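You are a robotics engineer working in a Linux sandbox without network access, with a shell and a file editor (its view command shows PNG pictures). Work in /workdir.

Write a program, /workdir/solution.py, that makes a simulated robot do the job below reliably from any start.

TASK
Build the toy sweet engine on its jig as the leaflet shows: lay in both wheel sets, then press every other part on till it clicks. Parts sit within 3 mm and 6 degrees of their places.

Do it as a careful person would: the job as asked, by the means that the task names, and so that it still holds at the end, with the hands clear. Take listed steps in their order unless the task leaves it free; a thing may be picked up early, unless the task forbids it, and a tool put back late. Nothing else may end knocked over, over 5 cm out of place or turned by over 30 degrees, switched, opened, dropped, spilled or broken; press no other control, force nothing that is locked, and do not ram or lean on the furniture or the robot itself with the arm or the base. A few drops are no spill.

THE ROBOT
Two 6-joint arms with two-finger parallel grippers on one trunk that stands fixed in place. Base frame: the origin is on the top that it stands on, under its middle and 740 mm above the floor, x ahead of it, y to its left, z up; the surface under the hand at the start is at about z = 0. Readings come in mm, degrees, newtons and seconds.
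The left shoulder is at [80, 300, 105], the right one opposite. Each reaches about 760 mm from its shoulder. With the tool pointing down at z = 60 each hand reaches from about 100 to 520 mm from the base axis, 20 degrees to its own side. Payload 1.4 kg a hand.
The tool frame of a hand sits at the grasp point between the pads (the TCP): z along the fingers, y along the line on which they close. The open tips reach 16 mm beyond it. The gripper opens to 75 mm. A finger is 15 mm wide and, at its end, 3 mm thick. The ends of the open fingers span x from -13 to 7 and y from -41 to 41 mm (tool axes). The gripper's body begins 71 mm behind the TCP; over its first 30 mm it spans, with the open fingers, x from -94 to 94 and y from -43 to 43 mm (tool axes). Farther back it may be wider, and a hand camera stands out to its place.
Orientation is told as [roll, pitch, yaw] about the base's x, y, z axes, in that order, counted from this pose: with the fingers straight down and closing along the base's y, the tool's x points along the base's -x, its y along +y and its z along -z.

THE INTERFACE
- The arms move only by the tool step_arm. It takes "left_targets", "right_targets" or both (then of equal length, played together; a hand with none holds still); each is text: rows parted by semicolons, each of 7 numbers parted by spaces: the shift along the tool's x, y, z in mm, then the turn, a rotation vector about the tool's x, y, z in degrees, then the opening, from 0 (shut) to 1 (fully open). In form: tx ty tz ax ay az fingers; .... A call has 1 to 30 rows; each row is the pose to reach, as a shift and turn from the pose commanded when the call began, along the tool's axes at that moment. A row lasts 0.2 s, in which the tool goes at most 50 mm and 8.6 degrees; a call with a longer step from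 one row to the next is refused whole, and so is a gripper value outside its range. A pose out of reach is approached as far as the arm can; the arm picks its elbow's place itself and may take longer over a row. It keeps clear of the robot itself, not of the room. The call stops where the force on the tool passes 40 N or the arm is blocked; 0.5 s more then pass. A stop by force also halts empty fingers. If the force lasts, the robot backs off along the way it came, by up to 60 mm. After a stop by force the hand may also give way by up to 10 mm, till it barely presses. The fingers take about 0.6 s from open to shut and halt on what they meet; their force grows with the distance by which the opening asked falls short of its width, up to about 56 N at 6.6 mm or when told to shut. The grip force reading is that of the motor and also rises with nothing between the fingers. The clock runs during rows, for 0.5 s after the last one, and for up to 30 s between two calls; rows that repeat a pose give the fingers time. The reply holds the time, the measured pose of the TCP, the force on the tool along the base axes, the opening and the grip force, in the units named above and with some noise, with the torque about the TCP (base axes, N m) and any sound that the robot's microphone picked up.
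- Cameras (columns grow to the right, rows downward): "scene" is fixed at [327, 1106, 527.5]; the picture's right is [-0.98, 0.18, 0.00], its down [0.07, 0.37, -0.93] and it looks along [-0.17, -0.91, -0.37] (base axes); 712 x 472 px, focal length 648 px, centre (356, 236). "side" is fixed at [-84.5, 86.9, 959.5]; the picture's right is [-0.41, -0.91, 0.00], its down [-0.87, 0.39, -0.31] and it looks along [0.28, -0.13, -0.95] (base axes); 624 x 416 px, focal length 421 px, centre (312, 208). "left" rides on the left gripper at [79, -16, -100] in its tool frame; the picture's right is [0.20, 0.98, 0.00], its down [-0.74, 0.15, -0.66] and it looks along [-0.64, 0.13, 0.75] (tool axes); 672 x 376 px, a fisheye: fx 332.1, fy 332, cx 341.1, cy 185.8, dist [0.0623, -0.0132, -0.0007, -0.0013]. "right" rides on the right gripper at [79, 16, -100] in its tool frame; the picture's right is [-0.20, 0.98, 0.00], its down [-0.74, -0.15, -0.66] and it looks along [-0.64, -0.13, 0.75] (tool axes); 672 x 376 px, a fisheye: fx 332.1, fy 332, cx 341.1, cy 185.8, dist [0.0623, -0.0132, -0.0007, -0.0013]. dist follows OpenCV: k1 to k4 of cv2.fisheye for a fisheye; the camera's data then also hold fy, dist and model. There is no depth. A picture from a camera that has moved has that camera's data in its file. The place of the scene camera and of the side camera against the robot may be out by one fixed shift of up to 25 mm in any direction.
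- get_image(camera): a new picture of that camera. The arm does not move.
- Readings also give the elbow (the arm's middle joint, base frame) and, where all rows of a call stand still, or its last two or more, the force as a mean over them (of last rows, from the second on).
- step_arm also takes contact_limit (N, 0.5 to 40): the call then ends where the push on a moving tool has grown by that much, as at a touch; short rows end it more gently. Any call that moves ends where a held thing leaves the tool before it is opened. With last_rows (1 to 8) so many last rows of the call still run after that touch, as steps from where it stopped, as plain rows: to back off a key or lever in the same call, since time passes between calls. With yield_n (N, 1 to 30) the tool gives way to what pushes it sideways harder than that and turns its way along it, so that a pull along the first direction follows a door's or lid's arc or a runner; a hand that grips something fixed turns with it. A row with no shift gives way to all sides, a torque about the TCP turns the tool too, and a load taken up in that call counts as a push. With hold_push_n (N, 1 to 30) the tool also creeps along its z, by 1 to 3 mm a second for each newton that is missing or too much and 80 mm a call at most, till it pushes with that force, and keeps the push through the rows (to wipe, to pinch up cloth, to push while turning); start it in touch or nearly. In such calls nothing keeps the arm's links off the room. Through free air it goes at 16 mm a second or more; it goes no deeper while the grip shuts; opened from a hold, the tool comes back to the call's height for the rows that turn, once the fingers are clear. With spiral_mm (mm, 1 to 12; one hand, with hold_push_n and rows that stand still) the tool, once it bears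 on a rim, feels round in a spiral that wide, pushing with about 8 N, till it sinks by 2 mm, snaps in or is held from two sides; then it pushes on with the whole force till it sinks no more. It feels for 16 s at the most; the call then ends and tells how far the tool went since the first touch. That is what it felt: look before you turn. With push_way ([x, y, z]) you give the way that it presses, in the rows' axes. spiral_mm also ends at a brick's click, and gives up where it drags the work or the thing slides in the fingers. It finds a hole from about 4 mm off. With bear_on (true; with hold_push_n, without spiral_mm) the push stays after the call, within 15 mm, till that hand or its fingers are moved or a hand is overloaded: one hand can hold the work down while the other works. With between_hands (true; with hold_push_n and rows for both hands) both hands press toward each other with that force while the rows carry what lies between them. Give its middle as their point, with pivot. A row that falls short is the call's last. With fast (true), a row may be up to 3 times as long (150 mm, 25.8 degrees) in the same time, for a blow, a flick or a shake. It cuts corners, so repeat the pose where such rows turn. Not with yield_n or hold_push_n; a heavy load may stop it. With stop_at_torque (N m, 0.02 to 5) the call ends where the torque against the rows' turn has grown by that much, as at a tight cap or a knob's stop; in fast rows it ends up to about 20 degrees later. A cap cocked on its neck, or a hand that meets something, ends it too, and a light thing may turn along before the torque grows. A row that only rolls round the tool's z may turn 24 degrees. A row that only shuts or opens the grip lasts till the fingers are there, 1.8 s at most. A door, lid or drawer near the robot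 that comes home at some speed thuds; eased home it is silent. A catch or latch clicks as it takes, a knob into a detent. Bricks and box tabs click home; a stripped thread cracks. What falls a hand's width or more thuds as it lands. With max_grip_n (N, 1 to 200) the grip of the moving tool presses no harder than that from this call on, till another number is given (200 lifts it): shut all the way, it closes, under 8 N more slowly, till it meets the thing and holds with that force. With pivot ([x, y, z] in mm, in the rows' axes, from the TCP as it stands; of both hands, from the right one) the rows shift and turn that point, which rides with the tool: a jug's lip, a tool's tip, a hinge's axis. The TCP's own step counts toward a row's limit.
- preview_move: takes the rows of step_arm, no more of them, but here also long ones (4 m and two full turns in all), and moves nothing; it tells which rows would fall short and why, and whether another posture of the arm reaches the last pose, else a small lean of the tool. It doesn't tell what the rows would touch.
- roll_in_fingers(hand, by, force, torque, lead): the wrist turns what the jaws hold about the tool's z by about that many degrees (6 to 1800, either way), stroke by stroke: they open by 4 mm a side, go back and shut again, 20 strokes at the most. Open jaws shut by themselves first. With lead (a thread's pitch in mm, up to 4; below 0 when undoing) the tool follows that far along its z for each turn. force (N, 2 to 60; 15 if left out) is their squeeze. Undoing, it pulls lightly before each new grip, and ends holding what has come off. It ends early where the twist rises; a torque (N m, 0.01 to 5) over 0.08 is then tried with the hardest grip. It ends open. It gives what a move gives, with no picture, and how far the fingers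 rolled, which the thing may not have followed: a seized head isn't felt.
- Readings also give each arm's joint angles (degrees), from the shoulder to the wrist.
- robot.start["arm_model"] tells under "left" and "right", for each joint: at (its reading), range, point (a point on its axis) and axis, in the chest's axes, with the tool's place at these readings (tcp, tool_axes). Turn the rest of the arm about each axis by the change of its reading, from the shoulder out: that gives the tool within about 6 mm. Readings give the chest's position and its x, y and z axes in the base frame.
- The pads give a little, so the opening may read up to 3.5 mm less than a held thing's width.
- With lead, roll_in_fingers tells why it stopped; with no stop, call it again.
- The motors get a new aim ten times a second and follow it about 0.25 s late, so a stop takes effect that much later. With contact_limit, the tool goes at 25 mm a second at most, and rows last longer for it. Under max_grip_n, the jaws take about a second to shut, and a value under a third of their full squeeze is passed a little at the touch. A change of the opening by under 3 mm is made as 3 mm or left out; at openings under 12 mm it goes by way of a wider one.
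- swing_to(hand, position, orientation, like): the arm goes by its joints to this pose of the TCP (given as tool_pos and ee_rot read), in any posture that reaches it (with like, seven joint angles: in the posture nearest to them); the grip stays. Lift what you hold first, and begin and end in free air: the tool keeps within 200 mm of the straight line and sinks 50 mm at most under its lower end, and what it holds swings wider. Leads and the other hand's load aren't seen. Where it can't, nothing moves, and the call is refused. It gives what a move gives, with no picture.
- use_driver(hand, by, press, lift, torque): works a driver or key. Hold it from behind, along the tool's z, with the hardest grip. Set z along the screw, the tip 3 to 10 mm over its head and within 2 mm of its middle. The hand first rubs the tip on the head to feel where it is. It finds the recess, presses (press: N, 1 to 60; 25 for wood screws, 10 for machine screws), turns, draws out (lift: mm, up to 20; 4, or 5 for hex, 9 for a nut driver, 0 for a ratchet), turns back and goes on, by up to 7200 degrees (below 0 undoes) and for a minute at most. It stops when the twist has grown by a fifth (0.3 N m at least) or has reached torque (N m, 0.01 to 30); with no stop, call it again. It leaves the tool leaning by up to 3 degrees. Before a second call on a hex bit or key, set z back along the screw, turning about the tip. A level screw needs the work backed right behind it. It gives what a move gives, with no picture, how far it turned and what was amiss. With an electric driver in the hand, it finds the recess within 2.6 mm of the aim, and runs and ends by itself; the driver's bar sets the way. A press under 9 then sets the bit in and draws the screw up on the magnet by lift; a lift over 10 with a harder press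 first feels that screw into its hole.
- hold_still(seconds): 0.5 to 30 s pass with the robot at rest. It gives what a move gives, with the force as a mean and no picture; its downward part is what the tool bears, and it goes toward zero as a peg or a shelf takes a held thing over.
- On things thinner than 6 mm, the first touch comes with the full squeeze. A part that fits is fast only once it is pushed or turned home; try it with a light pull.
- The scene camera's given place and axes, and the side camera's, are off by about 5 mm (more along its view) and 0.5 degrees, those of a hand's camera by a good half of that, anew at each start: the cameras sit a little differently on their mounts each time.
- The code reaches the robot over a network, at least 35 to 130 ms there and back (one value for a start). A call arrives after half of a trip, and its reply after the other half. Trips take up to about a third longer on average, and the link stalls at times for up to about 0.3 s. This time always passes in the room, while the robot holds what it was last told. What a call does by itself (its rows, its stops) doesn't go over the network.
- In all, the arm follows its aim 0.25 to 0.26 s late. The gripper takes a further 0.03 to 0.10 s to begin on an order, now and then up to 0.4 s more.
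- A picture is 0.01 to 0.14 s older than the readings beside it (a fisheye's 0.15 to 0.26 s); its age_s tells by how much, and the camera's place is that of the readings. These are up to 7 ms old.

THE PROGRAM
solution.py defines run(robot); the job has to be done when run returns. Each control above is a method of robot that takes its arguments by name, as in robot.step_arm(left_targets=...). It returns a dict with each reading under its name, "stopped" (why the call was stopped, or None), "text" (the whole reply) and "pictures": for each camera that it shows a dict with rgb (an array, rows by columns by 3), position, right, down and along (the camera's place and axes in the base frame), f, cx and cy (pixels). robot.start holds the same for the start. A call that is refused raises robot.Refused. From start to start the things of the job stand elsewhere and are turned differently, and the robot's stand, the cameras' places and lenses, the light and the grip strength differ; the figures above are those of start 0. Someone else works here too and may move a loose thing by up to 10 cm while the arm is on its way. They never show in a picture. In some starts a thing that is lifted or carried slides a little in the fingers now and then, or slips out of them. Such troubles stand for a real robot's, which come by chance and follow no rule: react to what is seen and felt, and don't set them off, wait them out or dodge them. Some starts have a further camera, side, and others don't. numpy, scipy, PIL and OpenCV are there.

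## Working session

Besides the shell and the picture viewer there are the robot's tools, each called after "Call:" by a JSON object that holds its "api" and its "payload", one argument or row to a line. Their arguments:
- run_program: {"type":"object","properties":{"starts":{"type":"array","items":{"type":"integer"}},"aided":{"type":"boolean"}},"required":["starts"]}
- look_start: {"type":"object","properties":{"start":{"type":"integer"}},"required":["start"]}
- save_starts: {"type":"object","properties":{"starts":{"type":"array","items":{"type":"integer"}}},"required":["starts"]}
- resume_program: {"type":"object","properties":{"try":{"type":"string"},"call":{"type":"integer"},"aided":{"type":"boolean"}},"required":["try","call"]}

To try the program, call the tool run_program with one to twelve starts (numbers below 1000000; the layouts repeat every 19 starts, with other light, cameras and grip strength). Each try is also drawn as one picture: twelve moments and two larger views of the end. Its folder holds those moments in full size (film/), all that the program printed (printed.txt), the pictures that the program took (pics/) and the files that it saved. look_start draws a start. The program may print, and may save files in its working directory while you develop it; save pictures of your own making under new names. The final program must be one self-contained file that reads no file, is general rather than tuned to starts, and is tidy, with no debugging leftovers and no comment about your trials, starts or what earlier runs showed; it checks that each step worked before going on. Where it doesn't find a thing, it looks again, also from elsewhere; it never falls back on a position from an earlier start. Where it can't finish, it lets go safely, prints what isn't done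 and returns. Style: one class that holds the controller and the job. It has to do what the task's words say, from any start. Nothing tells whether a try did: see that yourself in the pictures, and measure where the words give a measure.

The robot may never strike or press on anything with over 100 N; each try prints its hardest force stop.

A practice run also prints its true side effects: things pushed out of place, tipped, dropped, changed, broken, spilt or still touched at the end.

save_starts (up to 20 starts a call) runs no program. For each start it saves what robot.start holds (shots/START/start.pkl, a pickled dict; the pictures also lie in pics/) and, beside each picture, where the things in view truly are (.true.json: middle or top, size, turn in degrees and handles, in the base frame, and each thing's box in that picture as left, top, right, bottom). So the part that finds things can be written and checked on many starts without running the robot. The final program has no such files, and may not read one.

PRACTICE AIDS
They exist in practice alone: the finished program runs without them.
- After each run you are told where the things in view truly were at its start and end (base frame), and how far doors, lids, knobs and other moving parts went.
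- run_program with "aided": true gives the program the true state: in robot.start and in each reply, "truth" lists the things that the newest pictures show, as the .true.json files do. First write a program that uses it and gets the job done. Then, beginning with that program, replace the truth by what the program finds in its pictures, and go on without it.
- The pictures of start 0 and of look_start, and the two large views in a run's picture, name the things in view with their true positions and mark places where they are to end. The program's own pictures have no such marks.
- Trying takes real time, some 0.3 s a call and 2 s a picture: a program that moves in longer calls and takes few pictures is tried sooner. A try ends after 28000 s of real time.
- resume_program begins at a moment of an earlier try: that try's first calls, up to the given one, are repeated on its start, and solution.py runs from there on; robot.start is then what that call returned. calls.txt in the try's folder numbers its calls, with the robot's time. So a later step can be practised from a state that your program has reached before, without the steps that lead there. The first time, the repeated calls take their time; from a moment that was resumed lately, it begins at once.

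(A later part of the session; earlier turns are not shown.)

```bash
cd /workdir && cat src/b_models.py src/d_space.py
```

```text
# ---------------------------------------------------------------- the parts

TABLE, GREY, BLACK, RED, ORANGE, YELLOW, GREEN, BLUE, WHITE, SWEETS, RED_HOLE, ORANGE_HOLE, GREEN_HOLE, BLUE_HOLE = range(14)
TINTS = np.array([[150, 140, 118], [130, 130, 128], [38, 38, 38], [135, 38, 33], [170, 95, 38], [165, 142, 35],
                  [38, 95, 48], [35, 68, 125], [170, 180, 180], [90, 75, 75], [40, 8, 8], [55, 22, 8], [12, 32, 15],
                  [8, 18, 40]], np.float32)
BOTH = (-1, 1)


def box(colour, xs, ys, zs):
    return colour, lattice(xs, ys, zs)


def prism(colour, axis, ends, profile):
    return colour, np.array([np.insert(np.array(p, float), "xyz".index(axis), e) for p in profile for e in ends])


def lathe(colour, axis, centre, profile, sides=24):
    angles = np.arange(sides) * 2 * np.pi / sides
    ring = np.c_[np.cos(angles), np.sin(angles)] * 2 / (1 + np.cos(np.pi / sides))
    return colour, np.vstack([np.insert(centre + radius * ring, "xyz".index(axis), at, axis=1) for at, radius in profile])


def disc(colour, axis, centre, radius, ends, sides=16):
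    return lathe(colour, axis, centre, [(end, radius) for end in ends], sides)


def peg(colour, centre, radius, foot):
    return lathe(colour, "z", centre, [(foot, radius), (foot + 5.3, radius), (foot + 5.9, radius - 0.6)], 16)


def hole(colour, centre, radius, z):
    return disc(colour, "z", centre, radius, (z - 0.03, z + 0.03))


def shape(*solids, lowest=-np.inf, axis=(0, 0, 0)):
    """A model made of coloured convex solids: its faces for ray casting and samples along its edges.
    A round thing has an axis, about which no picture shows it turning."""
    planes, rows = [], []
    for number, (_, corners) in enumerate(solids):
        hull = ConvexHull(corners)
        faces = hull.equations
        planes.append(faces[np.unique(faces.round(4), axis=0, return_index=True)[1]])
        for i, neighbours in enumerate(hull.neighbors):
            for opposite, j in enumerate(neighbours):
                a, b = corners[np.delete(hull.simplices[i], opposite)]
                length, flatness = norm(b - a), faces[i, :3] @ faces[j, :3]
                count = max(1, round(length / 1.5))
                if j > i and flatness < 0.9999 and length > 0.3:
                    rows += [[*(a + share * (b - a)), *((b - a) / count), *faces[i, :3], *faces[j, :3], flatness, number]
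                             for share in (np.arange(count) + 0.5) / count]
    rows, colours = np.array(rows), np.array([colour for colour, _ in solids])
    owner = rows[:, 13].astype(int)
    buried = np.array([(rows[:, :3] @ p[:, :3].T + p[:, 3]).max(1) < 0.01 for p in planes]).T
    buried[np.arange(len(rows)), owner] = False
    rows = rows[~(buried & (colours == colours[owner, None])).any(1) & (rows[:, 2] > lowest)]
    corners = np.vstack([c for _, c in solids])
    corners = corners[ConvexHull(corners).vertices]
    middles = np.array([(c.min(0) + c.max(0)) / 2 for _, c in solids])
    centre = (corners.min(0) + corners.max(0)) / 2
    return Record(solids=[c for _, c in solids], planes=planes, colours=colours, middles=middles,
                  radii=np.array([norm(c - m, axis=1).max() for (_, c), m in zip(solids, middles)]),
                  points=rows[:, :3], spans=rows[:, 3:6], normals=(rows[:, 6:9], rows[:, 9:12]), sharp=rows[:, 12] < 0.88,
                  corners=corners, centre=centre, radius=norm(corners - centre, axis=1).max(), axis=np.array(axis))


def slot_wall(x, side):
    return [(x + side * 3.25, 18), (x + side * 3.25, 26), (x + side * 5.15, 28)]


def window(side, half):
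    outline = [(0.86, 25.1), (8.6, 25.1), (10.6, 26.1), (11.6, 28.1), (11.6, 37.7), (10.6, 39.7), (8.6, 40.7), (0.86, 40.7)]
    return prism(WHITE, "y", (side * 15.87, side * 15.93), [(half * x, z) for x, z in outline])


def finger(side):
    levels = [(16.16, -4.45, 6.29, -0.1, 2.89), (6.7, -13.68, 6.45, -0.1, 4.47), (-11.16, -29.53, 6.54, 0.71, 7.57),
              (-48, -62.05, 6.64, 2.93, 22.8)]
    rings = [lattice((back, front), (side * inner, side * outer), [z]) for z, back, front, inner, outer in levels]
    return shape((BLACK, np.vstack(rings[:3])), (BLACK, np.vstack(rings[2:])), lowest=-44)


FINGERS = {side: finger(side) for side in BOTH}
RAIL = shape(box(BLACK, (-60, 10), (-65, 65), (-90, -48)))

# Every part's x points to the rear of the finished engine, and its z up from its underside.
JIG = shape(box(GREY, (-104.6, 99.6), (-44.7, 44.7), (0, 5)), box(GREY, (-80.6, 66.3), (-11, 11), (5, 14)),
            *[box(GREY, (-17.75, 17.75), (s * 15.9, s * 20.6), (5, 20.3)) for s in BOTH],
            *[box(GREY, xs, (-11.8, 11.8), (5, 18.3)) for xs in ((66.3, 73.5), (-87.8, -80.6))])
CHASSIS = shape(box(BLACK, (-66, 66), (-15, 15), (14, 19)),
                prism(BLACK, "y", (-15, 15), slot_wall(-40, 1) + slot_wall(40, -1)),
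                *[prism(BLACK, "y", (-15, 15), slot_wall(s * 40, s) + [(s * 66, 18), (s * 66, 28)]) for s in BOTH],
                peg(BLACK, (-18, 0), 4, 28), peg(BLACK, (18, 0), 2.8, 28),
                prism(YELLOW, "y", (-15, 15), [(-66, 14), (-66, 27.3), (-66.2, 27.3), (-80.2, 16.5), (-80.2, 14)]))
WHEELS = shape(disc(BLACK, "y", (0, 0), 2.5, (-18.5, 18.5)),
               *[disc(colour, "y", (0, 0), radius, (s * inner, s * outer), sides) for s in BOTH for colour, radius, inner, outer, sides
                 in ((BLUE, 14, 18.5, 23.55, 32), (YELLOW, 6, 23.55, 24.5, 16), (BLACK, 5, 16.2, 18.5, 16))], axis=(0, 1, 0))
DECK = shape(box(RED, (-67.9, 67.9), (-17, 17), (0, 8.9)), hole(RED_HOLE, (-18, 0), 4.5, 8.9), hole(RED_HOLE, (18, 0), 3.3, 8.9),
             peg(RED, (-52, 0), 4, 8.9), *[peg(RED, at, 2.75, 8.9) for at in ((-6, 0), (25, 9), (25, -9), (56, 7), (56, -7))])
BOILER = shape(box(GREEN, (-34.2, 33.85), (-10.75, 10.75), (0, 8.1)), box(GREEN, (-33, 32.65), (-7, 7), (34.8, 38.8)),
               disc(GREEN, "x", (0, 21.9), 14.9, (28.8, 33.85), 32), disc(BLACK, "x", (0, 21.9), 14.9, (-34.2, -27), 32),
               disc(SWEETS, "x", (0, 21.9), 14.4, (-27, 28.8), 32), disc(YELLOW, "x", (0, 21.9), 4.6, (-36.2, -34.2)),
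               peg(GREEN, (-22.2, 0), 3.45, 38.8), peg(GREEN, (9.9, 0), 2.75, 38.8),
               hole(GREEN_HOLE, (-22.2, 0), 4.5, 0), hole(GREEN_HOLE, (23.8, 0), 3.3, 0))
CAB = shape(box(BLUE, (-17.8, 17.8), (-15.9, 15.9), (0, 45.8)), *[peg(BLUE, (0, s * 10.4), 2.75, 45.9) for s in BOTH],
            *[hole(BLUE_HOLE, (0, s * 9), 3.3, 0) for s in BOTH], *[window(s, half) for s in BOTH for half in BOTH],
            *[box(YELLOW, (-13.6, 13.6), (s * 15.87, s * 15.93), (15.65, 17.85)) for s in BOTH])
BUNKER = shape(box(ORANGE, (-10.4, 10.4), (-15.9, 15.9), (0, 22.6)), *[hole(ORANGE_HOLE, (0, s * 7), 3.3, 0) for s in BOTH],
               *[lathe(BLACK, "z", at, [(22.6, 4), (24.7, 3), (26.15, 1)], 12) for at in lattice((-4.7, 4.7), (-9.2, 0, 9.2))])
ROOF = shape(prism(RED, "x", (-21.45, 21.45), [(s * y, z) for s in BOTH for y, z in ((18.95, 0), (18.95, 7.85), (14.1, 12.95))]))
CHIMNEY = shape(disc(BLACK, "z", (0, 0), 6.85, (0, 17.2), 24),
                lathe(BLACK, "z", (0, 0), [(17.2, 6.85), (24.8, 10.5), (26.8, 10.5)]), axis=(0, 0, 1))
DOME = shape(lathe(YELLOW, "z", (0, 0), [(0, 7.5)] + [(11.7 + 7.35 * np.sin(a), 7.5 * np.cos(a)) for a in np.radians(range(0, 90, 20))]),
             hole(ORANGE_HOLE, (0, 0), 3.3, 0), axis=(0, 0, 1))


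def part(model, colour, order, base, seat, tilts, grips, spare_grips=()):
    """A kind of part. order: its symmetry about z. tilts: how it may rest on the table besides upright.
    grips: closing axis, width, the point between the pads, and how far the tips pass that point.
    Spare grips only serve to move it about the table."""
    faces = []
    for axis, angle in [("x", 0)] + tilts:
        tilted = turn(axis, angle) @ shift(*-model.centre)
        faces.append(shift(z=-carry(tilted, model.corners)[:, 2].min()) @ tilted)
    coloured = np.vstack([corners for corners, own in zip(model.solids, model.colours) if own == colour])
    key = (coloured.min(0) + coloured.max(0)) / 2
    return Record(shape=model, colour=colour, key=key, key_radius=norm(coloured - key, axis=1).max(), order=order,
                  base=base, seat=seat, faces=faces, grips=[*grips, *spare_grips], seating_grips=len(grips))


# In the leaflet's order; each seat is a pose in the frame of what the part goes on.
WHEEL_GRIPS = [("y", 49, (0, 0, 0), 6)], [("x", 28, (0, 21, 0), 6)]
PARTS = {
    "front wheels": part(WHEELS, BLUE, 2, "chassis", shift(-40, 0, 21.5), [], *WHEEL_GRIPS),
    "rear wheels": part(WHEELS, BLUE, 2, "chassis", shift(40, 0, 21.5), [], *WHEEL_GRIPS),
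    "deck": part(DECK, RED, 1, "chassis", shift(0, 0, 28), [],
                 [("y", 34, (0, 0, 4.5), 2.5)], [("y", 34, (s * 40, 0, 4.5), 2.5) for s in BOTH]),
    "boiler": part(BOILER, GREEN, 1, "deck", shift(-29.8, 0, 9), [("x", a) for a in (80, -80, 101, -101)],
                   [("y", 29, (0, 0, 22), 7)], [("x", 70, (-1.2, 0, 22), 8), ("z", 39, (-6, 0, 19.4), 7)]),
    "cab": part(CAB, BLUE, 2, "deck", shift(25, 0, 9), [("x", 90), ("y", 90)],
                [("y", 32, (0, 0, 35), 8), ("x", 36, (0, 0, 23), 8)], [("z", 52, (0, 10.4, 25.9), 8)]),
    "bunker": part(BUNKER, ORANGE, 2, "deck", shift(56, 0, 9), [("y", 90), ("x", 90), ("x", 180)],
                   [("y", 32, (0, 0, 13), 4.5)], [("x", 21, (0, 0, 12), 5), ("z", 26, (0, 0, 13.1), 6)]),
    "roof": part(ROOF, RED, 2, "cab", shift(0, 0, 46), [("y", 90), ("x", 180)],
                 [("y", 38, (0, 0, 4.5), 2.5), ("x", 43, (0, 0, 5), 3)]),
    "chimney": part(CHIMNEY, BLACK, 24, "boiler", shift(-22.2, 0, 39), [("x", 81.6), ("x", 180)],
                    [("x", 21, (0, 0, 25), 4.5)], [("x", 14, (0, 0, 8), 3), ("z", 27, (0, 0, 13.4), 2)]),
    "dome": part(DOME, YELLOW, 24, "boiler", shift(9.9, 0, 39), [("x", 90)],
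                 [("x", 15, (0, 0, 7), 3)], [("z", 19, (0, 0, 9.5), 4)]),
}
KINDS = {"jig": part(shape(*zip([*JIG.colours, *CHASSIS.colours], JIG.solids + CHASSIS.solids)), YELLOW, 1, None, None, [], []), **PARTS}
SHAPES = {"chassis": CHASSIS, "jig": JIG, **{name: kind.shape for name, kind in PARTS.items()}}


# ---------------------------------------------------------------- free space and holds

MAP_CORNER, MAP_CELL, MAP_SIZE = np.array([-160.0, -720.0]), 2.0, (420, 720)
VOXEL_LEVELS = np.r_[3, 10:100:10, 100:281:20]
VOXELS = lattice(MAP_CORNER[0] + 5 + 10 * np.arange(MAP_SIZE[0] // 5), MAP_CORNER[1] + 5 + 10 * np.arange(MAP_SIZE[1] // 5), VOXEL_LEVELS)
# The robot's own mast and the feet of its arms, with their heights.
OWN_BODY = [*[disc(BLACK, "z", (0, 0), radius, (0, top))[1] for radius, top in ((50, 45), (46, 56), (32, 100), (15, 140))],
            lattice((-160, -15), (-20, 20), (0, 900)), *[disc(BLACK, "z", (60, 300 * s), 42, (0, 140))[1] for s in BOTH],
            *[lattice((20, 100), (198 * s, 402 * s), (0, 8)) for s in BOTH]]
# What no picture limits: a leaflet leans back, other things are no higher than their width makes likely.
LEAFLET_SLOPE, CLUTTER_HEIGHT, WALL_HEIGHT = 2.3, 60, 900
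FLOOR = VOXELS[::len(VOXEL_LEVELS), :2].reshape(MAP_SIZE[0] // 5, MAP_SIZE[1] // 5, 2)
# Points on the two wrist motors, seen from the lower pivot.
WRIST = np.vstack([lattice((-45, 40), (-45, 45), (35, 115)), lattice((36, 70, 104), (-34, 34), [0]),
                   lattice((36, 70, 104), (-17, 17), (-34, 38))])
FINGER_MARGINS, BODY_MARGINS = (2, 4, 8, 14), (6, 12, 20, 32)
CROWDING = np.array([1000, 3, 1, 0.3, 0])


def map_cells(points):
    return ((points[..., :2] - MAP_CORNER) / MAP_CELL).astype(int).clip(0, np.array(MAP_SIZE) - 1)


def ceilings(heights, solids):
    """For each margin, the height above which a point keeps that margin from everything on the table."""
    heights = np.kron(heights, np.ones((5, 5))).astype(np.float32)
    for corners in sorted(solids, key=lambda c: c[:, 2].max()):
        layer = np.zeros_like(heights)
        outline_cells = np.rint(((corners[:, 1::-1] - MAP_CORNER[::-1]) / MAP_CELL - 0.5) * 16).astype(np.int32)
        cv2.fillConvexPoly(layer, cv2.convexHull(outline_cells), float(corners[:, 2].max()), shift=4)
        heights = np.maximum(heights, layer)
    heights[heights <= 0] = -100
    grown, reached = {}, 0
    for margin in sorted(FINGER_MARGINS + BODY_MARGINS):
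        size = 2 * round((margin - reached) / MAP_CELL) + 1
        heights, reached = cv2.dilate(heights, cv2.getStructuringElement(cv2.MORPH_ELLIPSE, (size, size))), margin
        grown[margin] = heights + margin
    return grown


def beyond(seen):
    """The cells past the table's two ends as far as it has been seen; a wall may stand there, a little askew."""
    patches, _ = label(binary_opening(seen, np.ones((2, 2))))
    table = FLOOR[(patches > 0) & (np.bincount(patches.ravel())[patches] > 150)]
    outside = np.abs(FLOOR[..., 1]) > 710
    for angle, side in lattice(np.radians(range(-15, 16, 3)), BOTH):
        outward = np.array([np.sin(angle), side * np.cos(angle)])
        outside |= FLOOR @ outward > np.max(table @ outward, initial=0)
    return outside & (np.abs(FLOOR[..., 1]) > 440)


def crowding(space, poses, points, margins):
    """What it costs to have these points of the hand so near to other things."""
    costs = []
    for start in range(0, len(poses), 4000):
        placed = carry(poses[start:start + 4000], points)
        cells = map_cells(placed)
        cells = cells[..., 0] * MAP_SIZE[1] + cells[..., 1]
        costs.append(CROWDING[sum((placed[..., 2] > space[margin].take(cells)).all(1) for margin in margins)])
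    return np.concatenate(costs) if costs else np.zeros(0)


def holds_of(kind):
    """All ways to hold a part: the tool's pose in the part's frame, the width held and the opening for it."""
    holds = []
    for rank, (axis, width, point, depth) in enumerate(kind.grips):
        across = shift(*point) @ {"x": turn("z", 90), "y": np.eye(4), "z": turn("x", 90)}[axis]
        for yaw, tilt in lattice((0, 180), range(-180, 180, 5)):
            pose = across @ turn("z", yaw) @ turn("y", tilt) @ DOWN @ shift(-1, 0, depth - 16)
            holds.append(Record(pose=pose, width=width, gap=min(width + 16, 75), rank=rank))
    return holds


def tilt_of(tool):
    return np.degrees(np.arccos(np.clip(-tool[..., 2, 2], -1, 1)))


def setting_down(kind, face, hold):
    """The part's pose when a hold leaves it on a face, how far it then leans, and the cost of being so near the table."""
    tool = face @ hold.pose
    if abs(tool[2, 1]) > 0.2 or tilt_of(tool) > 62:
        return None
    fingers, body = hand_points(hold.gap)
    for lean in (0, 4, 8, 12):
        pose = tool @ turn("y", lean * np.sign(-tool[2, 0])) @ inv(hold.pose)
        pose = shift(*-carry(pose, kind.shape.centre)[:2], -carry(pose, kind.shape.corners)[:, 2].min()) @ pose
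        room = carry(pose @ hold.pose, body)[:, 2].min()
        if room > 8 and carry(pose @ hold.pose, fingers)[:, 2].min() > 1.2:
            return Record(pose=pose, lean=lean, cost=0.15 * lean + 0.1 * max(0, 18 - room) + 0.01 * tilt_of(tool))
    return None


def symmetries(kind, pose):
    """Turns of a part that change nothing about how it stands."""
    return turn("z", np.arange(0, 360, 360 // kind.order) if abs(pose[2, 2]) > 0.95 else np.zeros(1))
```

```bash
cd /workdir && ./mk.sh tmp/full.py && cp core.py solution.py && cat src/h_job.py
```

```text
    # ------------------------------------------------------------ handling

    def in_hand(self, move):
        return inv(self.tool(move.hand)) @ self.frame(move.name)

    def above(self, hand, tool, height):
        return raised(self.joints_for(hand, tool), np.array(float(height)))

    def swung(self, hand, tool, low, high):
        """A pose of the tool, raised by the shoulder alone to about the hand's present height."""
        q, height = self.joints_for(hand, tool), np.clip(self.tool(hand)[2, 3] - tool[2, 3], low, high)
        return tool @ inv(forward(q)) @ forward(q - shoulder_step(q, height))

    def approach(self, hand, tool, height):
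        """Travels to a height over a pose of the tool."""
        self.park(OTHER[hand])
        if not self.travel(hand, self.above(hand, tool, height), then=[self.joints_for(hand, tool)]):
            raise self.setback(hand, tool, 20, "the way there is barred")

    def lower(self, hand, tool, height, freely=True):
        """Goes straight down, or up, to a height over a pose of the tool; freely means that nothing should bear it there."""
        start = self.tool(hand)[2, 3] - tool[2, 3]
        if not self.glide(hand, [self.above(hand, tool, h) for h in np.linspace(start, height, 4)], 6):
            raise self.setback(hand, tool, 6, "the arm is held up")
        if freely and self.arms[hand].force[2] > TOUCH and self.tool(hand)[2, 3] - tool[2, 3] > height + 6:
            raise self.setback(hand, tool, 6, "the hand has come down on something")

    def lift(self, hand, height):
        q = self.arms[hand].q
        self.glide(hand, [raised(q, np.array(h)) for h in np.linspace(0, height, 4)[1:]], 8)

    def sink(self, hand, depth):
        """Lowers the tool with the shoulder alone, which leaves the other joints as they are."""
        arm = self.arms[hand]
        aim = arm.q + self.drag(hand, arm.q, np.eye(6)[1]) + shoulder_step(arm.q, depth)
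        self.send(hand, list(np.linspace(arm.aim, aim, 7)[1:]))

    def press(self, hand, force, depth):
        """Pushes harder step by step, till something clicks or the force or the depth is reached.
        The push has to be upright, or it would tip the engine over."""
        arm, clicks, bottom = self.arms[hand], self.clicks, self.tool(hand)[2, 3] - depth
        for _ in range(force // PRESSING_STEP + 1):
            if self.clicks > clicks or arm.force[2] > force or self.tool(hand)[2, 3] < bottom:
                break
            if not self.send(hand, [arm.aim + share * PRESSING_STEP * push_lead(arm.q) for share in (0.5, 1, 1)]):
                break

    def confirm(self, move, planned, search=False):
        """Makes sure that the part to be taken still lies where the plan has it."""
        name = move.name
        view = self.look(move.hand, *([name], planned[:3, 3]) if search else ())
        if name not in self.things or self.things[name].doubts or (search and not self.shows(view, name)):
            self.lose(name, planned[:3, 3])
            raise self.setback(move.hand, planned, 1.5, "it is not where it was")
        turns = symmetries(PARTS[name], self.frame(name))
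        apart = untwist(inv(planned) @ self.frame(name) @ turns @ move.hold.pose)
        nearest = norm(apart[:, 3:], axis=1).argmin()
        self.things[name].rest = self.things[name].rest @ turns[nearest]
        if norm(apart[nearest, :3]) > 10 or norm(apart[nearest, 3:]) > 10:
            raise RuntimeError("it lies otherwise than planned")

    def watch(self, move):
        """Looks at the held part, which may have slid in the fingers or out of them."""
        name, arm = move.name, self.arms[move.hand]
        if arm.gap < 4:
            raise RuntimeError("it has left the fingers")
        self.loosen(name, 0.3 * np.array(IN_THE_FINGERS))
        self.look(move.hand)
        if self.things[name].doubts or abs(arm.gap + 1 - move.hold.width) > 4:
            raise RuntimeError("it has shifted in the fingers")

    def take(self, move):
        """Picks a part up from the table."""
        name, hand, hold, arm = move.name, move.hand, move.hold, self.arms[move.hand]

        def grasp(height=0.0):
            return shift(z=height) @ self.frame(name) @ hold.pose

        planned = grasp()
        depth = carry(self.frame(name), SHAPES[name].corners)[:, 2].max() - carry(planned, hand_points(hold.gap)[0])[:, 2].min()
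        arm.opening = hold.gap / 75
        self.approach(hand, planned, depth + 20)
        self.confirm(move, planned, search=True)
        self.lower(hand, grasp(), depth + 4)
        self.confirm(move, planned)
        self.settle(hand, lambda: grasp(depth + 4), (1, 1, 0.2, 0.3, 0.3, 0.3), (hold.gap - hold.width) / 5)
        self.lower(hand, grasp(), 1)
        self.confirm(move, planned)
        self.settle(hand, grasp, (1, 1, 1, 0.3, 0.3, 0.3), 1.2)
        if norm(self.tool(hand)[:3, 3] - grasp()[:3, 3]) > 3.5:
            raise self.setback(hand, planned, 3, "the fingers do not get round it")
        move.origin = Record(**vars(move) | dict(face=self.things[name].face, pose=self.frame(name)))
        self.set_gap(hand, 0, max_grip_n=GRIP)
        self.loosen(name, NUDGED)
        if abs(arm.gap + 1 - hold.width) > 4:
            self.set_gap(hand, hold.gap)
            raise self.setback(hand, planned, 3, "the fingers missed it")
        self.look(hand, fingers=True)
        self.hand_over(name, hand, IN_THE_FINGERS)
        self.lift(hand, 30)
        self.watch(move)

    def release(self, move, parent, local, spread):
        """Lets go of the part, which now rests on something, and rises clear of it."""
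        hand, name = move.hand, move.name
        self.relax(hand)
        self.set_gap(hand, move.hold.gap)
        self.place(name, parent, local, spread, move.face or 0)
        self.lift(hand, carry(self.frame(name), SHAPES[name].corners)[:, 2].max() - self.tool(hand)[2, 3] + 40)

    def put(self, move, careful=True):
        """Sets the held part down on the table; with care, that makes up for how it has come to lie in the fingers."""
        name, hand, kind = move.name, move.hand, PARTS[move.name]

        def target():
            return move.pose @ (inv(self.in_hand(move)) if careful else move.hold.pose)

        self.approach(hand, target(), 25)
        if careful:
            self.watch(move)
            self.look(hand, around=move.pose[:3, 3])
            careful = self.fits_in(move, target()) or norm(untwist(self.in_hand(move) @ move.hold.pose)) > 6
            if not self.fits_in(move, target()):
                raise self.setback(hand, target(), 3, "there is no room to set it down")
        self.lower(hand, target(), 4, freely=careful)
        self.settle(hand, lambda: self.swung(hand, target(), 2, 6), (0.2, 0.2, 0.5, 1, 1, 0.3), 1.2)
        self.sink(hand, carry(self.frame(name), kind.shape.corners)[:, 2].min() + 4)
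        resting = self.frame(name) @ inv(setting_down(kind, kind.faces[move.face], move.hold).pose)
        resting = shift(*resting[:2, 3]) @ turn("z", untwist(resting)[5]) @ kind.faces[move.face]
        self.release(move, None, resting, NUDGED)
        self.look(hand, [name], resting[:3, 3])

    def fits_in(self, move, tool):
        """Whether the hand and what it holds have room at a pose over the table."""
        space, (fingers, body) = self.free_space(), hand_points(move.hold.gap)
        points = np.vstack([fingers, body, carry(self.in_hand(move), SHAPES[move.name].points[::10])])
        return crowding(space, tool[None], points, FINGER_MARGINS)[0] < 1000 and carry(tool, body)[:, 2].min() > 3

    def seat(self, move):
        """Lays a wheel set into its slots, or presses another part onto its pegs till it clicks."""
        name, hand, kind = move.name, move.hand, PARTS[move.name]
        local = min(kind.seat @ symmetries(kind, np.eye(4)), key=lambda pose: norm((self.frame(kind.base) @ pose - move.pose)[:3, :3]))
        wheels = kind.shape is WHEELS
        entry, clicks = SLOT_DEPTH if wheels else PEG_HEIGHT, self.clicks

        def target(height, beside=(0, 0)):
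            tool = self.frame(kind.base) @ shift(z=height) @ local @ inv(self.in_hand(move))
            return shift(*tool[:2, :2] @ beside) @ tool

        def standing():
            return (inv(self.frame(kind.base) @ local) @ self.frame(name))[2, 3]

        def astray():
            return norm((inv(self.frame(kind.base) @ local) @ self.frame(name))[:2, 3])

        self.approach(hand, shift(*self.frame(kind.base)[:2, 0] * FROM_BEHIND.get(name, 0)) @ target(0), entry + 18)
        for beside in SEARCH:
            self.watch(move)
            self.lower(hand, target(0, beside), entry + 4.5)
            for _ in range(5):
                self.watch(move)
                if not self.settle(hand, lambda: self.swung(hand, target(entry - 0.5, beside), 2.5, 5.5),
                                   (1, 1, 0.5, 0.4, 0.4, 0.4 if kind.order < 3 else 0.05), 0.8 if wheels else 0.42, 2):
                    break
            if astray() > 3.5 + norm(beside):
                break
            self.sink(hand, standing() + (2 if wheels else 0))
            self.press(hand, 2 if wheels else PROBING_FORCE, standing() + 4)
            if not wheels and self.clicks == clicks and standing() < entry - 2 and astray() < 3:
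                self.press(hand, PRESSING_FORCE, standing() + 4)
            self.loosen("chassis", JOSTLED)
            if wheels:
                self.watch(move)
            if standing() < 1.5 if wheels else self.clicks > clicks:
                self.release(move, kind.base, local, IN_THE_SLOTS if wheels else SEATED)
                return
            self.relax(hand)
            self.lift(hand, entry + 8 - standing())
        raise self.setback(hand, target(0), 6, "it does not go home")

    def shove(self, name):
        """Pushes a part that no hold reaches along the table."""
        height = carry(self.frame(name), SHAPES[name].corners)[:, 2].max() + 10
        for hand, start, end in self.shoves(name)[:300]:
            if self.reaches(hand, start, 3, 5) and self.reaches(hand, end, 3, 5):
                break
        else:
            raise RuntimeError("no hand can get at it")
        self.approach(hand, start, height)
        try:
            self.look(hand)
            self.settle(hand, lambda: shift(z=height) @ start, (1, 1, 0.2, 0.2, 0.2, 0.2), 2)
            self.lower(hand, start, 0)
            self.glide(hand, [self.joints_for(hand, tool) for tool in np.linspace(start, end, 6)[1:]], 3)
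        finally:
            self.lose(name, end[:3, 3])
            self.lift(hand, height + 30)

    def verify(self, hand, name):
        """Makes sure by sight that a part has stayed on its seat."""
        self.things[name].doubts = int(not self.shows(self.look(hand), name))
        if self.things[name].doubts:
            views = self.inspect(hand, self.middle(name), 3, until=lambda view: self.shows(view, name))
            if not any(self.shows(view, name) for view in views):
                self.lose(name, self.middle(name))
                raise RuntimeError("it has not stayed on its seat")
            self.things[name].doubts = 0

    def let_go(self, move):
        """After a mishap: rises clear, and takes a part that is still held back to where it lay."""
        hand, arm = move.hand, self.arms[move.hand]
        for attempt in range(4):
            if self.held(hand) and (arm.gap < 4 or attempt == 3):
                self.set_gap(hand, move.hold.gap)
                self.lose(move.name, self.tool(hand)[:3, 3])
            self.relax(hand)
            if self.tool(hand)[2, 3] < 70 or (self.held(hand) and not attempt):
                self.lift(hand, max(25, 80 - self.tool(hand)[2, 3]))
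            if not self.held(hand):
                return
            with suppress(RuntimeError, self.robot.Refused):
                self.put(move.origin, careful=False)

    # ------------------------------------------------------------ the job

    def begin(self):
        """Calibrates the cameras against the fingers, surveys the table and calibrates the arms at the jig."""
        for hand in HANDS:
            self.look(hand, fingers=True)
            self.glide(hand, [raised(self.arms[hand].q, np.array(50.0), 90), PARKED[hand]])
        sweeps = self.survey()
        self.map_table(sweeps)
        if "jig" not in self.things:
            self.find("jig")
        for hand in HANDS[::-1]:
            self.inspect(hand, self.middle("chassis"), 3)
        self.map_table(sweeps)

    def find(self, name):
        """Searches for a thing round its last place, then all over the table, at last from close by."""
        def found(_=None):
            return name in self.things

        places = [self.middle(name) * (1, 1, 0)] if found() else []
        self.things.pop(name, None)
        for place in places:
            self.inspect(HANDS[int(place[1] < 0)], place, 3, [name], 240, found)
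        if not found():
            self.survey()
        for place in lattice((120, 260, 400), np.arange(-480, 301, 130), [0]):
            if found():
                return
            self.inspect(HANDS[int(place[1] < 0)], place, 1, [name], 240)
        if not found():
            raise RuntimeError("it is nowhere to be seen")

    def look_closer(self, name):
        """For a part that no hold reaches: maps the room round it and round its seat better, and plans again."""
        self.acquit(name)
        for spot in (self.middle(name), self.middle(PARTS[name].base)):
            self.inspect(HANDS[int(spot[1] < 0)], spot, 3, [name])
        if name not in self.things:
            raise RuntimeError("it is not where it was")
        return self.choose(name)

    def missing(self):
        """The parts that are not yet on the engine, in the leaflet's order."""
        return [name for name, kind in PARTS.items() if name not in self.things or self.things[name].parent != kind.base]

    def advance(self, name):
        """Takes a part one move nearer to its seat."""
        if name not in self.things or self.things[name].doubts:
            self.find(name)
        move = self.choose(name) or self.look_closer(name)
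        if move is None:
            self.shove(name)
            return
        try:
            self.take(move)
            if move.face is None:
                self.seat(move)
                self.verify(move.hand, name)
            else:
                self.put(move)
        except (RuntimeError, self.robot.Refused):
            self.let_go(move)
            raise

    def assemble(self):
        """Fits the parts in their order, with a limited number of moves for each."""
        moves = dict.fromkeys(PARTS, 0)
        while self.missing() and moves[self.missing()[0]] < MOVES_PER_PART:
            name = self.missing()[0]
            moves[name] += 1
            try:
                self.advance(name)
            except (RuntimeError, self.robot.Refused) as trouble:
                print(f"{name}: {trouble}")

    def build(self):
        try:
            self.begin()
            self.assemble()
        except (RuntimeError, self.robot.Refused) as trouble:
            print(f"Giving up: {trouble}")
        for hand in HANDS:
            with suppress(self.robot.Refused):
                self.park(hand)
        print("Not fitted: " + ", ".join(self.missing()) if self.missing() else "The engine is built.")


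def run(robot):
    EngineBuilder(robot).build()
```

```bash
cd /workdir && cat src/e_belief.py
```

```text
# ---------------------------------------------------------------- the controller

# Spreads of a pose (three shifts, three turns), in the axes of what it rests on.
ANYWHERE = (25, 25, 0.3, 0.3, 0.3, 20)
NUDGED = (3, 3, 0.3, 0.3, 0.3, 6)
IN_THE_JIG = (0.5, 0.7, 0.3, 0.1, 0.1, 0.6)
JOSTLED = (0.2, 0.4, 0, 0, 0, 0.5)
IN_THE_SLOTS = (0.5, 0.7, 0.3, 0.3, 0.1, 2)
SEATED = (0.25, 0.25, 0.3, 0.3, 0.2, 0.3)
IN_THE_FINGERS = (0.3, 0.1, 0.3, 0.5, 1, 0.5)
SLID = (2.5, 0.2, 2.5, 1.5, 8, 1.5)
SWAY = (0.2, 0.3, 0.3, 0.8, 1, 0.8)  # of the joints
MODEL_ERROR = np.square([0.12, 0.12, 0.12, 0.15, 0.15, 0.15])
BELIEVED = 0.5
PULSE_SCATTER = np.array([0.06, 0.22, 0.22, 0.12, 0.18, 0.12])
REGRASP_COST, HOPELESS, MOVES_PER_PART = 4, 50, 16
SHOVE_STATIONS = np.array([-16, 25, 50, 75])  # how far the fingers are past their first touch of a part
GRIP = 30
TOUCH, PROBING_FORCE, PRESSING_FORCE, PRESSING_STEP = 6.5, 8, 35, 3
PEG_HEIGHT, SLOT_DEPTH = 6, 9
# Parts that stand close behind a neighbour are brought down this far to the rear.
FROM_BEHIND = {"cab": 15, "bunker": 15}
# The survey: how far the arm is swung outward, how far the hand is rolled, and which way its camera faces.
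SWEEP = [(-60, 27, -88), (-35, 27, -88), (-10, 27, -88), (-60, -20, 88), (-35, -5, 88), (-10, -5, 88), (15, -5, 88), (45, -20, 88),
         (105, 5, -88), (75, 20, -88), (45, 5, -88), (20, 27, -88), (0, 0, -88)]
SWEPT_RADIUS, SWEPT_HEIGHT = 340, 160
# Where to aim beside the seat, try by try, along and across the fingers.
SEARCH = [(0, 0), (0, 0), (1.2, 0), (-1.2, 0), (0, 1.2), (0, -1.2), (2.2, 0), (-2.2, 0)]


class EngineBuilder:
    """Keeps the estimate of arms and parts, moves the arms and does the job."""

    def __init__(self, robot):
        self.robot = robot
        ends = np.cumsum([36] * len(HANDS) + [6] * len(SHAPES))
        self.block = {name: slice(end - (36 if name in HANDS else 6), end) for name, end in zip([*HANDS, *SHAPES], ends)}
        means, spreads = (np.concatenate(column) for column in zip(*ARM_ERRORS.values()))
        self.state = np.r_[means, means, np.zeros(6 * len(SHAPES))]
        self.covariance = np.diag(np.r_[spreads, spreads, np.ones(6 * len(SHAPES))] ** 2)
        self.things, self.arms, self.clicks = {}, {}, 0
        self.votes, self.table_seen = np.zeros((3, len(VOXELS)), bool), np.zeros(FLOOR.shape[:2], bool)
        for hand in HANDS:
            tool = self.tool_reading(robot.start, hand)
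            q = backward(inv(shoulder(hand)) @ tool)
            self.arms[hand] = Record(q=q, aim=q, lag=np.zeros(6), opening=1.0, table=None, gap=robot.start[hand + "_finger_gap"],
                                     friction=np.c_[FRICTION, np.tile([0.16, 0, 0], (6, 1))], stiction=np.full(6, 0.15),
                                     friction_spread=np.tile(np.diag([0.2, 0.06, 0.05, 0.2]) ** 2, (6, 1, 1)), avoid=[],
                                     mount=inv(tool) @ camera_pose(robot.start["pictures"][hand]))
            self.anchor(hand, tool[:3, 3])

    # ------------------------------------------------------------ where things are

    @staticmethod
    def tool_reading(reply, hand):
        roll, pitch, yaw = reply[hand + "_ee_rot"]
        return shift(*reply[hand + "_tool_pos"]) @ turn("z", yaw) @ turn("y", pitch) @ turn("x", roll) @ DOWN

    def errors(self, hand, state=None):
        values = (self.state if state is None else state)[..., self.block[hand]]
        return Record(**{name: values[..., 6 * k:6 * k + 6] for k, name in enumerate(ARM_ERRORS)})

    def wander(self, hand):
        """Where the state keeps the errors of an arm that belong to its present posture alone."""
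        first = self.block[hand].start + 6 * list(ARM_ERRORS).index("wander")
        return slice(first, first + 6)

    def tool(self, hand, state=None, q=None):
        """The tool's true pose at the present or at given joint readings."""
        arm, error = self.arms[hand], self.errors(hand, state)
        q = arm.q if q is None else q
        torque = gravity_torque(q) - GAIN * (arm.aim - arm.q)
        true = q + error.offset + error.flex * torque + error.play * arm.lag + error.wander
        return shoulder(hand) @ twist(error.stand) @ forward(true)

    def camera(self, hand, state=None):
        return self.tool(hand, state) @ self.arms[hand].mount @ twist(self.errors(hand, state).camera)

    def joints_for(self, hand, tool):
        """The joint readings at which the tool truly has a pose; for many poses, without the arm's flex."""
        error = self.errors(hand)
        q = backward(inv(shoulder(hand) @ twist(error.stand)) @ tool) - error.offset
        if tool.ndim == 2:
            q = q - error.play * self.arms[hand].lag - error.wander
            q = q - error.flex * gravity_torque(q)
        return q

    def frame(self, name, state=None):
        """The pose of a thing, a hand, a finger (hand, side) or the table (None)."""
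        state = self.state if state is None else state
        if name is None:
            return np.eye(4)
        if name in HANDS:
            return self.tool(name, state)
        if isinstance(name, tuple):
            return self.tool(name[0], state) @ shift(y=name[1] * self.arms[name[0]].gap / 2)
        thing = self.things[name]
        return self.frame(thing.parent, state) @ thing.anchor @ twist(state[..., self.block[name]]) @ thing.rest

    def place(self, name, parent, local, spread, face=0):
        """Starts the estimate of a thing afresh, at a pose relative to what it rests on."""
        anchor, block = shift(*carry(local, SHAPES[name].centre)), self.block[name]
        self.things[name] = Record(parent=parent, anchor=anchor, rest=inv(anchor) @ local, face=face, merit=BELIEVED, doubts=0)
        self.state[block], self.covariance[block], self.covariance[:, block] = 0, 0, 0
        self.loosen(name, spread)

    def lose(self, name, near):
        """Keeps no more of a part than where to begin the search for it."""
        self.place(name, None, shift(*near[:2]), ANYWHERE)
        self.things[name].doubts = 1

    def loosen(self, name, spread):
        axis = np.r_[0, 0, 0, self.things[name].rest[:3, :3] @ SHAPES[name].axis]
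        visible = np.eye(6) - np.outer(axis, axis)
        self.covariance[self.block[name], self.block[name]] += visible @ np.diag(np.square(spread)) @ visible

    def middle(self, name):
        return carry(self.frame(name), SHAPES[name].centre)

    def loose(self):
        return [name for name in PARTS if name in self.things and self.things[name].parent is None]

    def probes(self):
        """The state, followed by copies that each differ a little in one entry."""
        return self.state + 1e-3 * np.eye(len(self.state) + 1, len(self.state), -1)

    def anchor(self, hand, position):
        """Tells the filter that the fingertips start near their reading, however far the hand is turned from its own."""
        places = self.tool(hand, self.probes())[:, :3, 3]
        jacobian = (places[1:] - places[0]).T / 1e-3
        gain = self.covariance @ jacobian.T @ inv(jacobian @ self.covariance @ jacobian.T + 2.5 ** 2 * np.eye(3))
        self.state += gain @ (position - places[0])
        self.covariance -= gain @ jacobian @ self.covariance

    def hand_over(self, name, parent, spread):
        """Lets a thing ride on another parent from now on, keeping what is known of it."""
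        probes, block, face = self.probes(), self.block[name], self.things[name].face
        local = inv(self.frame(parent, probes)) @ self.frame(name, probes)
        covariance = self.covariance.copy()
        self.place(name, parent, local[0], spread, face)
        jacobian, thing = np.eye(len(self.state)), self.things[name]
        jacobian[block] = untwist(inv(thing.anchor) @ local[1:] @ inv(thing.rest)).T / 1e-3
        self.covariance = jacobian @ covariance @ jacobian.T
        self.loosen(name, spread)

    def note_joints(self, hand, q, passed=()):
        """Takes in new joint readings: the links trail in their play, and the small errors wander."""
        arm, block = self.arms[hand], self.wander(hand)
        link = arm.q + PLAY * arm.lag
        for motor in [*passed, q]:
            link = np.clip(link, motor - PLAY, motor + PLAY)
        lag, kept = (link - q) / PLAY, np.exp(-np.abs(q - arm.q) / 6)
        self.state[block] *= kept
        self.covariance[block] *= kept[:, None]
        self.covariance[:, block] *= kept
        fresh = np.square(ARM_ERRORS["wander"][1]) * (1 - kept ** 2) + (0.03 * (lag - arm.lag)) ** 2
        self.covariance[block, block] += np.diag(fresh)
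        arm.q, arm.lag = q, lag

    # ------------------------------------------------------------ seeing

    def sight(self, hand, names):
        """Things as (shape, pose in the hand's camera), and how their poses change with the state."""
        probes = self.probes()
        eye, items, rows = inv(self.camera(hand, probes)), [], []
        for name in names:
            model, poses = FINGERS[name[1]] if isinstance(name, tuple) else SHAPES[name], eye @ self.frame(name, probes)
            items.append((model, poses[0]))
            centred = poses @ shift(*model.centre)
            rows.append(untwist(inv(centred[0]) @ centred[1:]).T / 1e-3)
        return items, np.vstack(rows)

    def scenery(self, hand, without=()):
        """All that is known, as items in the hand's camera."""
        eye = inv(self.camera(hand))
        items = [(SHAPES[name], eye @ self.frame(name)) for name, thing in self.things.items()
                 if name not in without and not thing.doubts]
        items += [(FINGERS[side], eye @ self.frame((hand, side))) for side in BOTH if (hand, side) not in without]
        return items + [(RAIL, eye @ self.tool(hand))]

    def fit(self, view, names, reach=None, without=()):
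        """Fits things to a picture without believing it yet."""
        items, jacobian = self.sight(view.hand, names)
        spread = jacobian @ self.covariance @ jacobian.T + np.diag(np.tile(MODEL_ERROR, len(names)))
        if reach is None:
            sizes = np.sqrt(np.diag(spread)).reshape(-1, 2, 3).max(2)
            reach = max(2.5 * view.lens["f"] * (size[0] + np.radians(size[1]) * model.radius) / norm(carry(pose, model.centre))
                        for size, (model, pose) in zip(sizes, items))
        others = self.scenery(view.hand, [*names, *without])
        expected, (items, fits) = items, align(view, items, others, spread, reach)
        for k, ((model, pose), fit) in enumerate(zip(items, fits)):
            patch = window_round(view, carry(pose, model.centre), 1.15 * model.radius)
            explained, fit.borne_out, fit.shown = overlap(patch, items[k], cast(items[:k] + items[k + 1:] + others, patch.rays))
            fit.pose, fit.merit, fit.presence = pose, explained * np.sqrt(fit.found), fit.borne_out * np.sqrt(fit.found)
            fit.good = fit.presence > 0.42 and fit.length > 8
            apart, own = untwist(shift(*-model.centre) @ inv(expected[k][1]) @ pose @ shift(*model.centre)), slice(6 * k, 6 * k + 6)
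            fit.surprise = apart @ np.linalg.solve(np.eye(6) + fit.information @ spread[own, own], fit.information @ apart)
        return dict(zip(names, fits))

    def absorb(self, hand, fits):
        """The filter's update with fitted poses."""
        prior, noise = self.state.copy(), np.diag(np.tile(MODEL_ERROR, len(fits)))
        information = block_diag(*[fit.information for fit in fits.values()])
        gradient = np.concatenate([fit.gradient for fit in fits.values()])
        for _ in range(3):
            items, jacobian = self.sight(hand, list(fits))
            apart = np.concatenate([untwist(shift(*-model.centre) @ inv(fit.pose) @ pose @ shift(*model.centre))
                                    for fit, (model, pose) in zip(fits.values(), items)]) + jacobian @ (prior - self.state)
            spread = jacobian @ self.covariance @ jacobian.T + noise
            gain = self.covariance @ jacobian.T @ inv(np.eye(len(noise)) + information @ spread)
            self.state = prior + gain @ (gradient - information @ apart)
        self.covariance -= gain @ information @ jacobian @ self.covariance
        self.covariance = (self.covariance + self.covariance.T) / 2

    def allow_slide(self, view, name):
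        """Frees the estimate of a held part if the picture shows that it has moved in the fingers."""
        fast, covariance = self.fit(view, [name])[name], self.covariance.copy()
        self.loosen(name, SLID)
        slid = self.fit(view, [name])[name]
        if not slid.good or slid.merit < fast.merit + (-0.03 if fast.surprise > 20 else 0.1):
            self.covariance = covariance

    def allow_sway(self, view, fits):
        """Frees the estimate of the arm's posture if things then fit the picture clearly better; gives their fits."""
        covariance, block = self.covariance.copy(), self.wander(view.hand)
        self.covariance[block, block] += np.diag(np.square(SWAY))
        freer = self.fit(view, list(fits))
        if sum((freer[name].presence - fit.presence) * fit.shown for name, fit in fits.items()) > 0.25:
            return freer
        self.covariance = covariance
        return fits

    def in_view(self, view, name):
        middle = carry(inv(self.camera(view.hand)), self.middle(name))
        margin = view.lens["f"] * SHAPES[name].radius / norm(middle) * 0.6
        return norm(middle) < 520 and middle[2] > 0 and np.all(np.abs(project(view.lens, middle) - view.size / 2) < view.size / 2 + margin)

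    def vague(self, view, name):
        """Whether a thing's place in the picture is too uncertain for its edges to be told apart."""
        jacobian = self.sight(view.hand, [name])[1][:3]
        return np.trace(jacobian @ self.covariance @ jacobian.T) > 9 ** 2

    def track(self, view):
        """Updates the known things in view; gives the fits of all that were tried."""
        names = [name for name in self.things if self.in_view(view, name)]
        for name in sorted(names, key=lambda name: -SHAPES[name].radius):
            find = self.things[name].parent is None and self.vague(view, name) and self.search(view, name, self.middle(name))
            if find:
                self.recognise(view, name, find)
        names = [name for name in names if not self.vague(view, name)]
        if not names:
            return {}
        for name in self.held(view.hand):
            self.allow_slide(view, name)
        fits = self.fit(view, names)
        if any(fit.shown > 0.55 and not fit.good for fit in fits.values()):
            fits = self.allow_sway(view, fits)
        good = [name for name, fit in fits.items() if fit.good]
        if good:
            self.absorb(view.hand, fits if len(good) == len(names) else self.fit(view, good))
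        for name, fit in fits.items():
            thing = self.things[name]
            if fit.shown > 0.55 and fit.length > 12:
                thing.doubts = 0 if fit.good or (fit.length < 30 and fit.borne_out > 0.75) else thing.doubts + 1
                thing.merit += 0.5 * (fit.merit - thing.merit)
        return fits

    def guess(self, name, face, pose):
        """Assumes a thing at a pose on the table; the jig brings the chassis along."""
        self.place(name, None, pose, ANYWHERE, face)
        if name == "jig":
            self.place("chassis", "jig", np.eye(4), IN_THE_JIG)
        return [name, "chassis"] if name == "jig" else [name]

    def search(self, view, name, around):
        """The pose on the table at which a thing fits a picture best, if it fits anywhere; in a tie, on the same face as before."""
        kind, camera, own = KINDS[name], self.camera(view.hand), [name, "chassis"] if name == "jig" else [name]
        others = self.scenery(view.hand, own)
        hidden = silhouettes(view, [item for item in others if item[0] is not JIG], 3)
        saved, best, old = (self.state, self.covariance, self.things), None, self.things.get(name)
        for direction in colour_seeds(view, camera, kind, hidden):
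            if around is not None and norm(on_level(camera, direction, 10)[:2] - around[:2]) > 150:
                continue
            candidates = rough_poses(view, camera, kind, direction, others)
            for rough, face, pose in candidates:
                if rough < max(0.35, 0.75 * candidates[0][0]):
                    break
                self.state, self.covariance, self.things = (copy.copy(entry) for entry in saved)
                fits = self.fit(view, self.guess(name, face, pose), 14 if kind.shape.radius > 50 else 8)
                merit, shown = np.mean([(fit.merit, fit.shown) for fit in fits.values()], 0)
                rating = merit + 0.05 * (old is not None and not old.doubts and old.face == face)
                if shown > 0.6 and merit > BELIEVED and (best is None or rating > best.rating):
                    best = Record(merit=merit, rating=rating, face=face, pose=pose, fits=fits)
        self.state, self.covariance, self.things = saved
        return best

    def spot(self, view, name, around):
        """Searches a picture for a thing, and believes a find that fits better than the present estimate."""
        best = self.search(view, name, around)
        if best is None:
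            return
        old = self.things.get(name)
        if old is not None:
            fit = view.fits.get(name)
            if best.merit < (fit.merit if fit is not None and fit.shown > 0.55 else min(old.merit, 0.68) * (old.doubts == 0)) + 0.04:
                return
        if old is None or old.parent is not None or not self.recognise(view, name, best):
            self.guess(name, best.face, best.pose)
            self.absorb(view.hand, best.fits)
        self.things[name].merit, self.things[name].doubts = best.merit, 0
        view.fits.update(best.fits)
        for other in self.loose():
            if other != name and norm(self.middle(other) - self.middle(name)) < 14:
                del self.things[other]

    def recognise(self, view, name, find):
        """Takes a find as a sighting of the unmoved thing if the present uncertainty allows that."""
        (item,), jacobian = self.sight(view.hand, [name])
        spread = jacobian @ self.covariance @ jacobian.T + np.diag([1.0, 1, 1, 9, 9, 9])
        centre = shift(*SHAPES[name].centre)
        for symmetry in symmetries(KINDS[name], self.frame(name)):
            apart = untwist(inv(item[1] @ symmetry @ centre) @ find.fits[name].pose @ centre)
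            if find.face == self.things[name].face and apart @ inv(spread) @ apart < 20:
                self.things[name].rest = self.things[name].rest @ symmetry
                self.absorb(view.hand, find.fits)
                return True
        return False

    def look(self, hand, wanted=(), around=None, fingers=False):
        """Takes a picture with a hand's camera, follows the known things and searches for the wanted ones.
        A search round a place also minds other parts that may have been moved there."""
        arm, picture = self.arms[hand], self.robot.get_image(camera=hand)["pictures"][hand]
        self.note_joints(hand, backward(inv(shoulder(hand)) @ camera_pose(picture) @ inv(arm.mount)))
        view = prepare(picture, arm.table)
        view.hand, arm.table = hand, view.table
        if fingers:
            self.absorb(hand, self.fit(view, [(hand, side) for side in BOTH]))
        view.fits = self.track(view)
        for name in wanted:
            self.spot(view, name, around)
        for name in [] if around is None else self.loose():
            unseen = name in self.things and name not in wanted and not self.shows(view, name)
            if unseen and norm(self.middle(name) - around) < 200:
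                self.spot(view, name, self.middle(name))
        return view

    @staticmethod
    def shows(view, name):
        return name in view.fits and view.fits[name].good

    def carve(self, view):
        """Space through which the bare table shows is free; other unexplained pixels speak for an obstacle."""
        cameras = self.camera(view.hand, self.probes())
        points, leans = carry(inv(cameras[0]), VOXELS), (cameras[1:, 2, :3] - cameras[0, 2, :3]) / 1e-3
        rows = np.flatnonzero(points[:, 2] > 20)
        pixels = np.rint(project(view.lens, points[rows])).astype(int)
        inside = (pixels >= 0).all(1) & (pixels < view.size).all(1)
        rows, (u, v) = rows[inside], pixels[inside].T
        scenery, size = self.scenery(view.hand), 5 * view.lens["f"] / norm(points[rows], axis=1)
        own, known = silhouettes(view, scenery[-3:], 12), silhouettes(view, scenery[:-3], 10)
        bare = (view.labels == TABLE) & ~own
        depth = [cv2.distanceTransform(mask.astype(np.uint8), cv2.DIST_L2, 3)[v, u] for mask in (bare, bare | known, bare | known | own)]
        self.votes[:, rows] |= [depth[0] > size, (depth[1] > size) & ~own[v, u], depth[2] < size]
        ground = rows[(depth[0] > size) & (rows % len(VOXEL_LEVELS) == 0)]
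        blur = np.sqrt(np.trace(leans.T @ self.covariance @ leans)) * norm(points[ground], axis=1) ** 2 / cameras[0, 2, 3]
        self.table_seen.flat[ground[blur < 12] // len(VOXEL_LEVELS)] = True

    def acquit(self, name):
        """Forgets what spoke for an obstacle at a part; that may have been the part, before it was recognised."""
        self.votes[2, norm(VOXELS - self.middle(name), axis=1) < SHAPES[name].radius + 30] = False

    def walls(self):
        return WALL_HEIGHT * beyond(self.table_seen)

    def free_space(self, without=()):
        """The ceilings over all that stands on the table, but for the named and the held things."""
        free, explained, blocked = self.votes.reshape(3, *FLOOR.shape[:2], -1)
        free = free | (explained & ~blocked)
        heights = np.where(free.any(2), VOXEL_LEVELS[free.argmax(2)] - 3, VOXEL_LEVELS[-1]).astype(np.float32)
        x, y = FLOOR[..., 0], FLOOR[..., 1]
        heights[(x < 90) | ((x < 150) & (np.abs(np.abs(y) - 300) < 130)) | (np.hypot(x, y) < 125)] = 0
        heights *= binary_opening(heights > 0, np.ones((2, 2)))
        leaflet = binary_dilation(binary_opening(heights > 0, np.ones((12, 16))), np.ones((5, 7))) & (heights > 0)
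        inside = 10 * cv2.distanceTransform((heights > 0).astype(np.uint8), cv2.DIST_L2, 3)
        heights = np.minimum(heights, np.where(leaflet, 10 * LEAFLET_SLOPE * leaflet.cumsum(0), CLUTTER_HEIGHT + (inside / 5) ** 2))
        heights = np.minimum(heights, np.where(np.hypot(x - 60, np.abs(y) - 300) < SWEPT_RADIUS, SWEPT_HEIGHT, np.inf))
        solids = [carry(self.frame(name), corners) for name, thing in self.things.items()
                  if name not in without and thing.parent not in HANDS for corners in SHAPES[name].solids]
        return ceilings(np.maximum(heights, self.walls()), OWN_BODY + solids)
```

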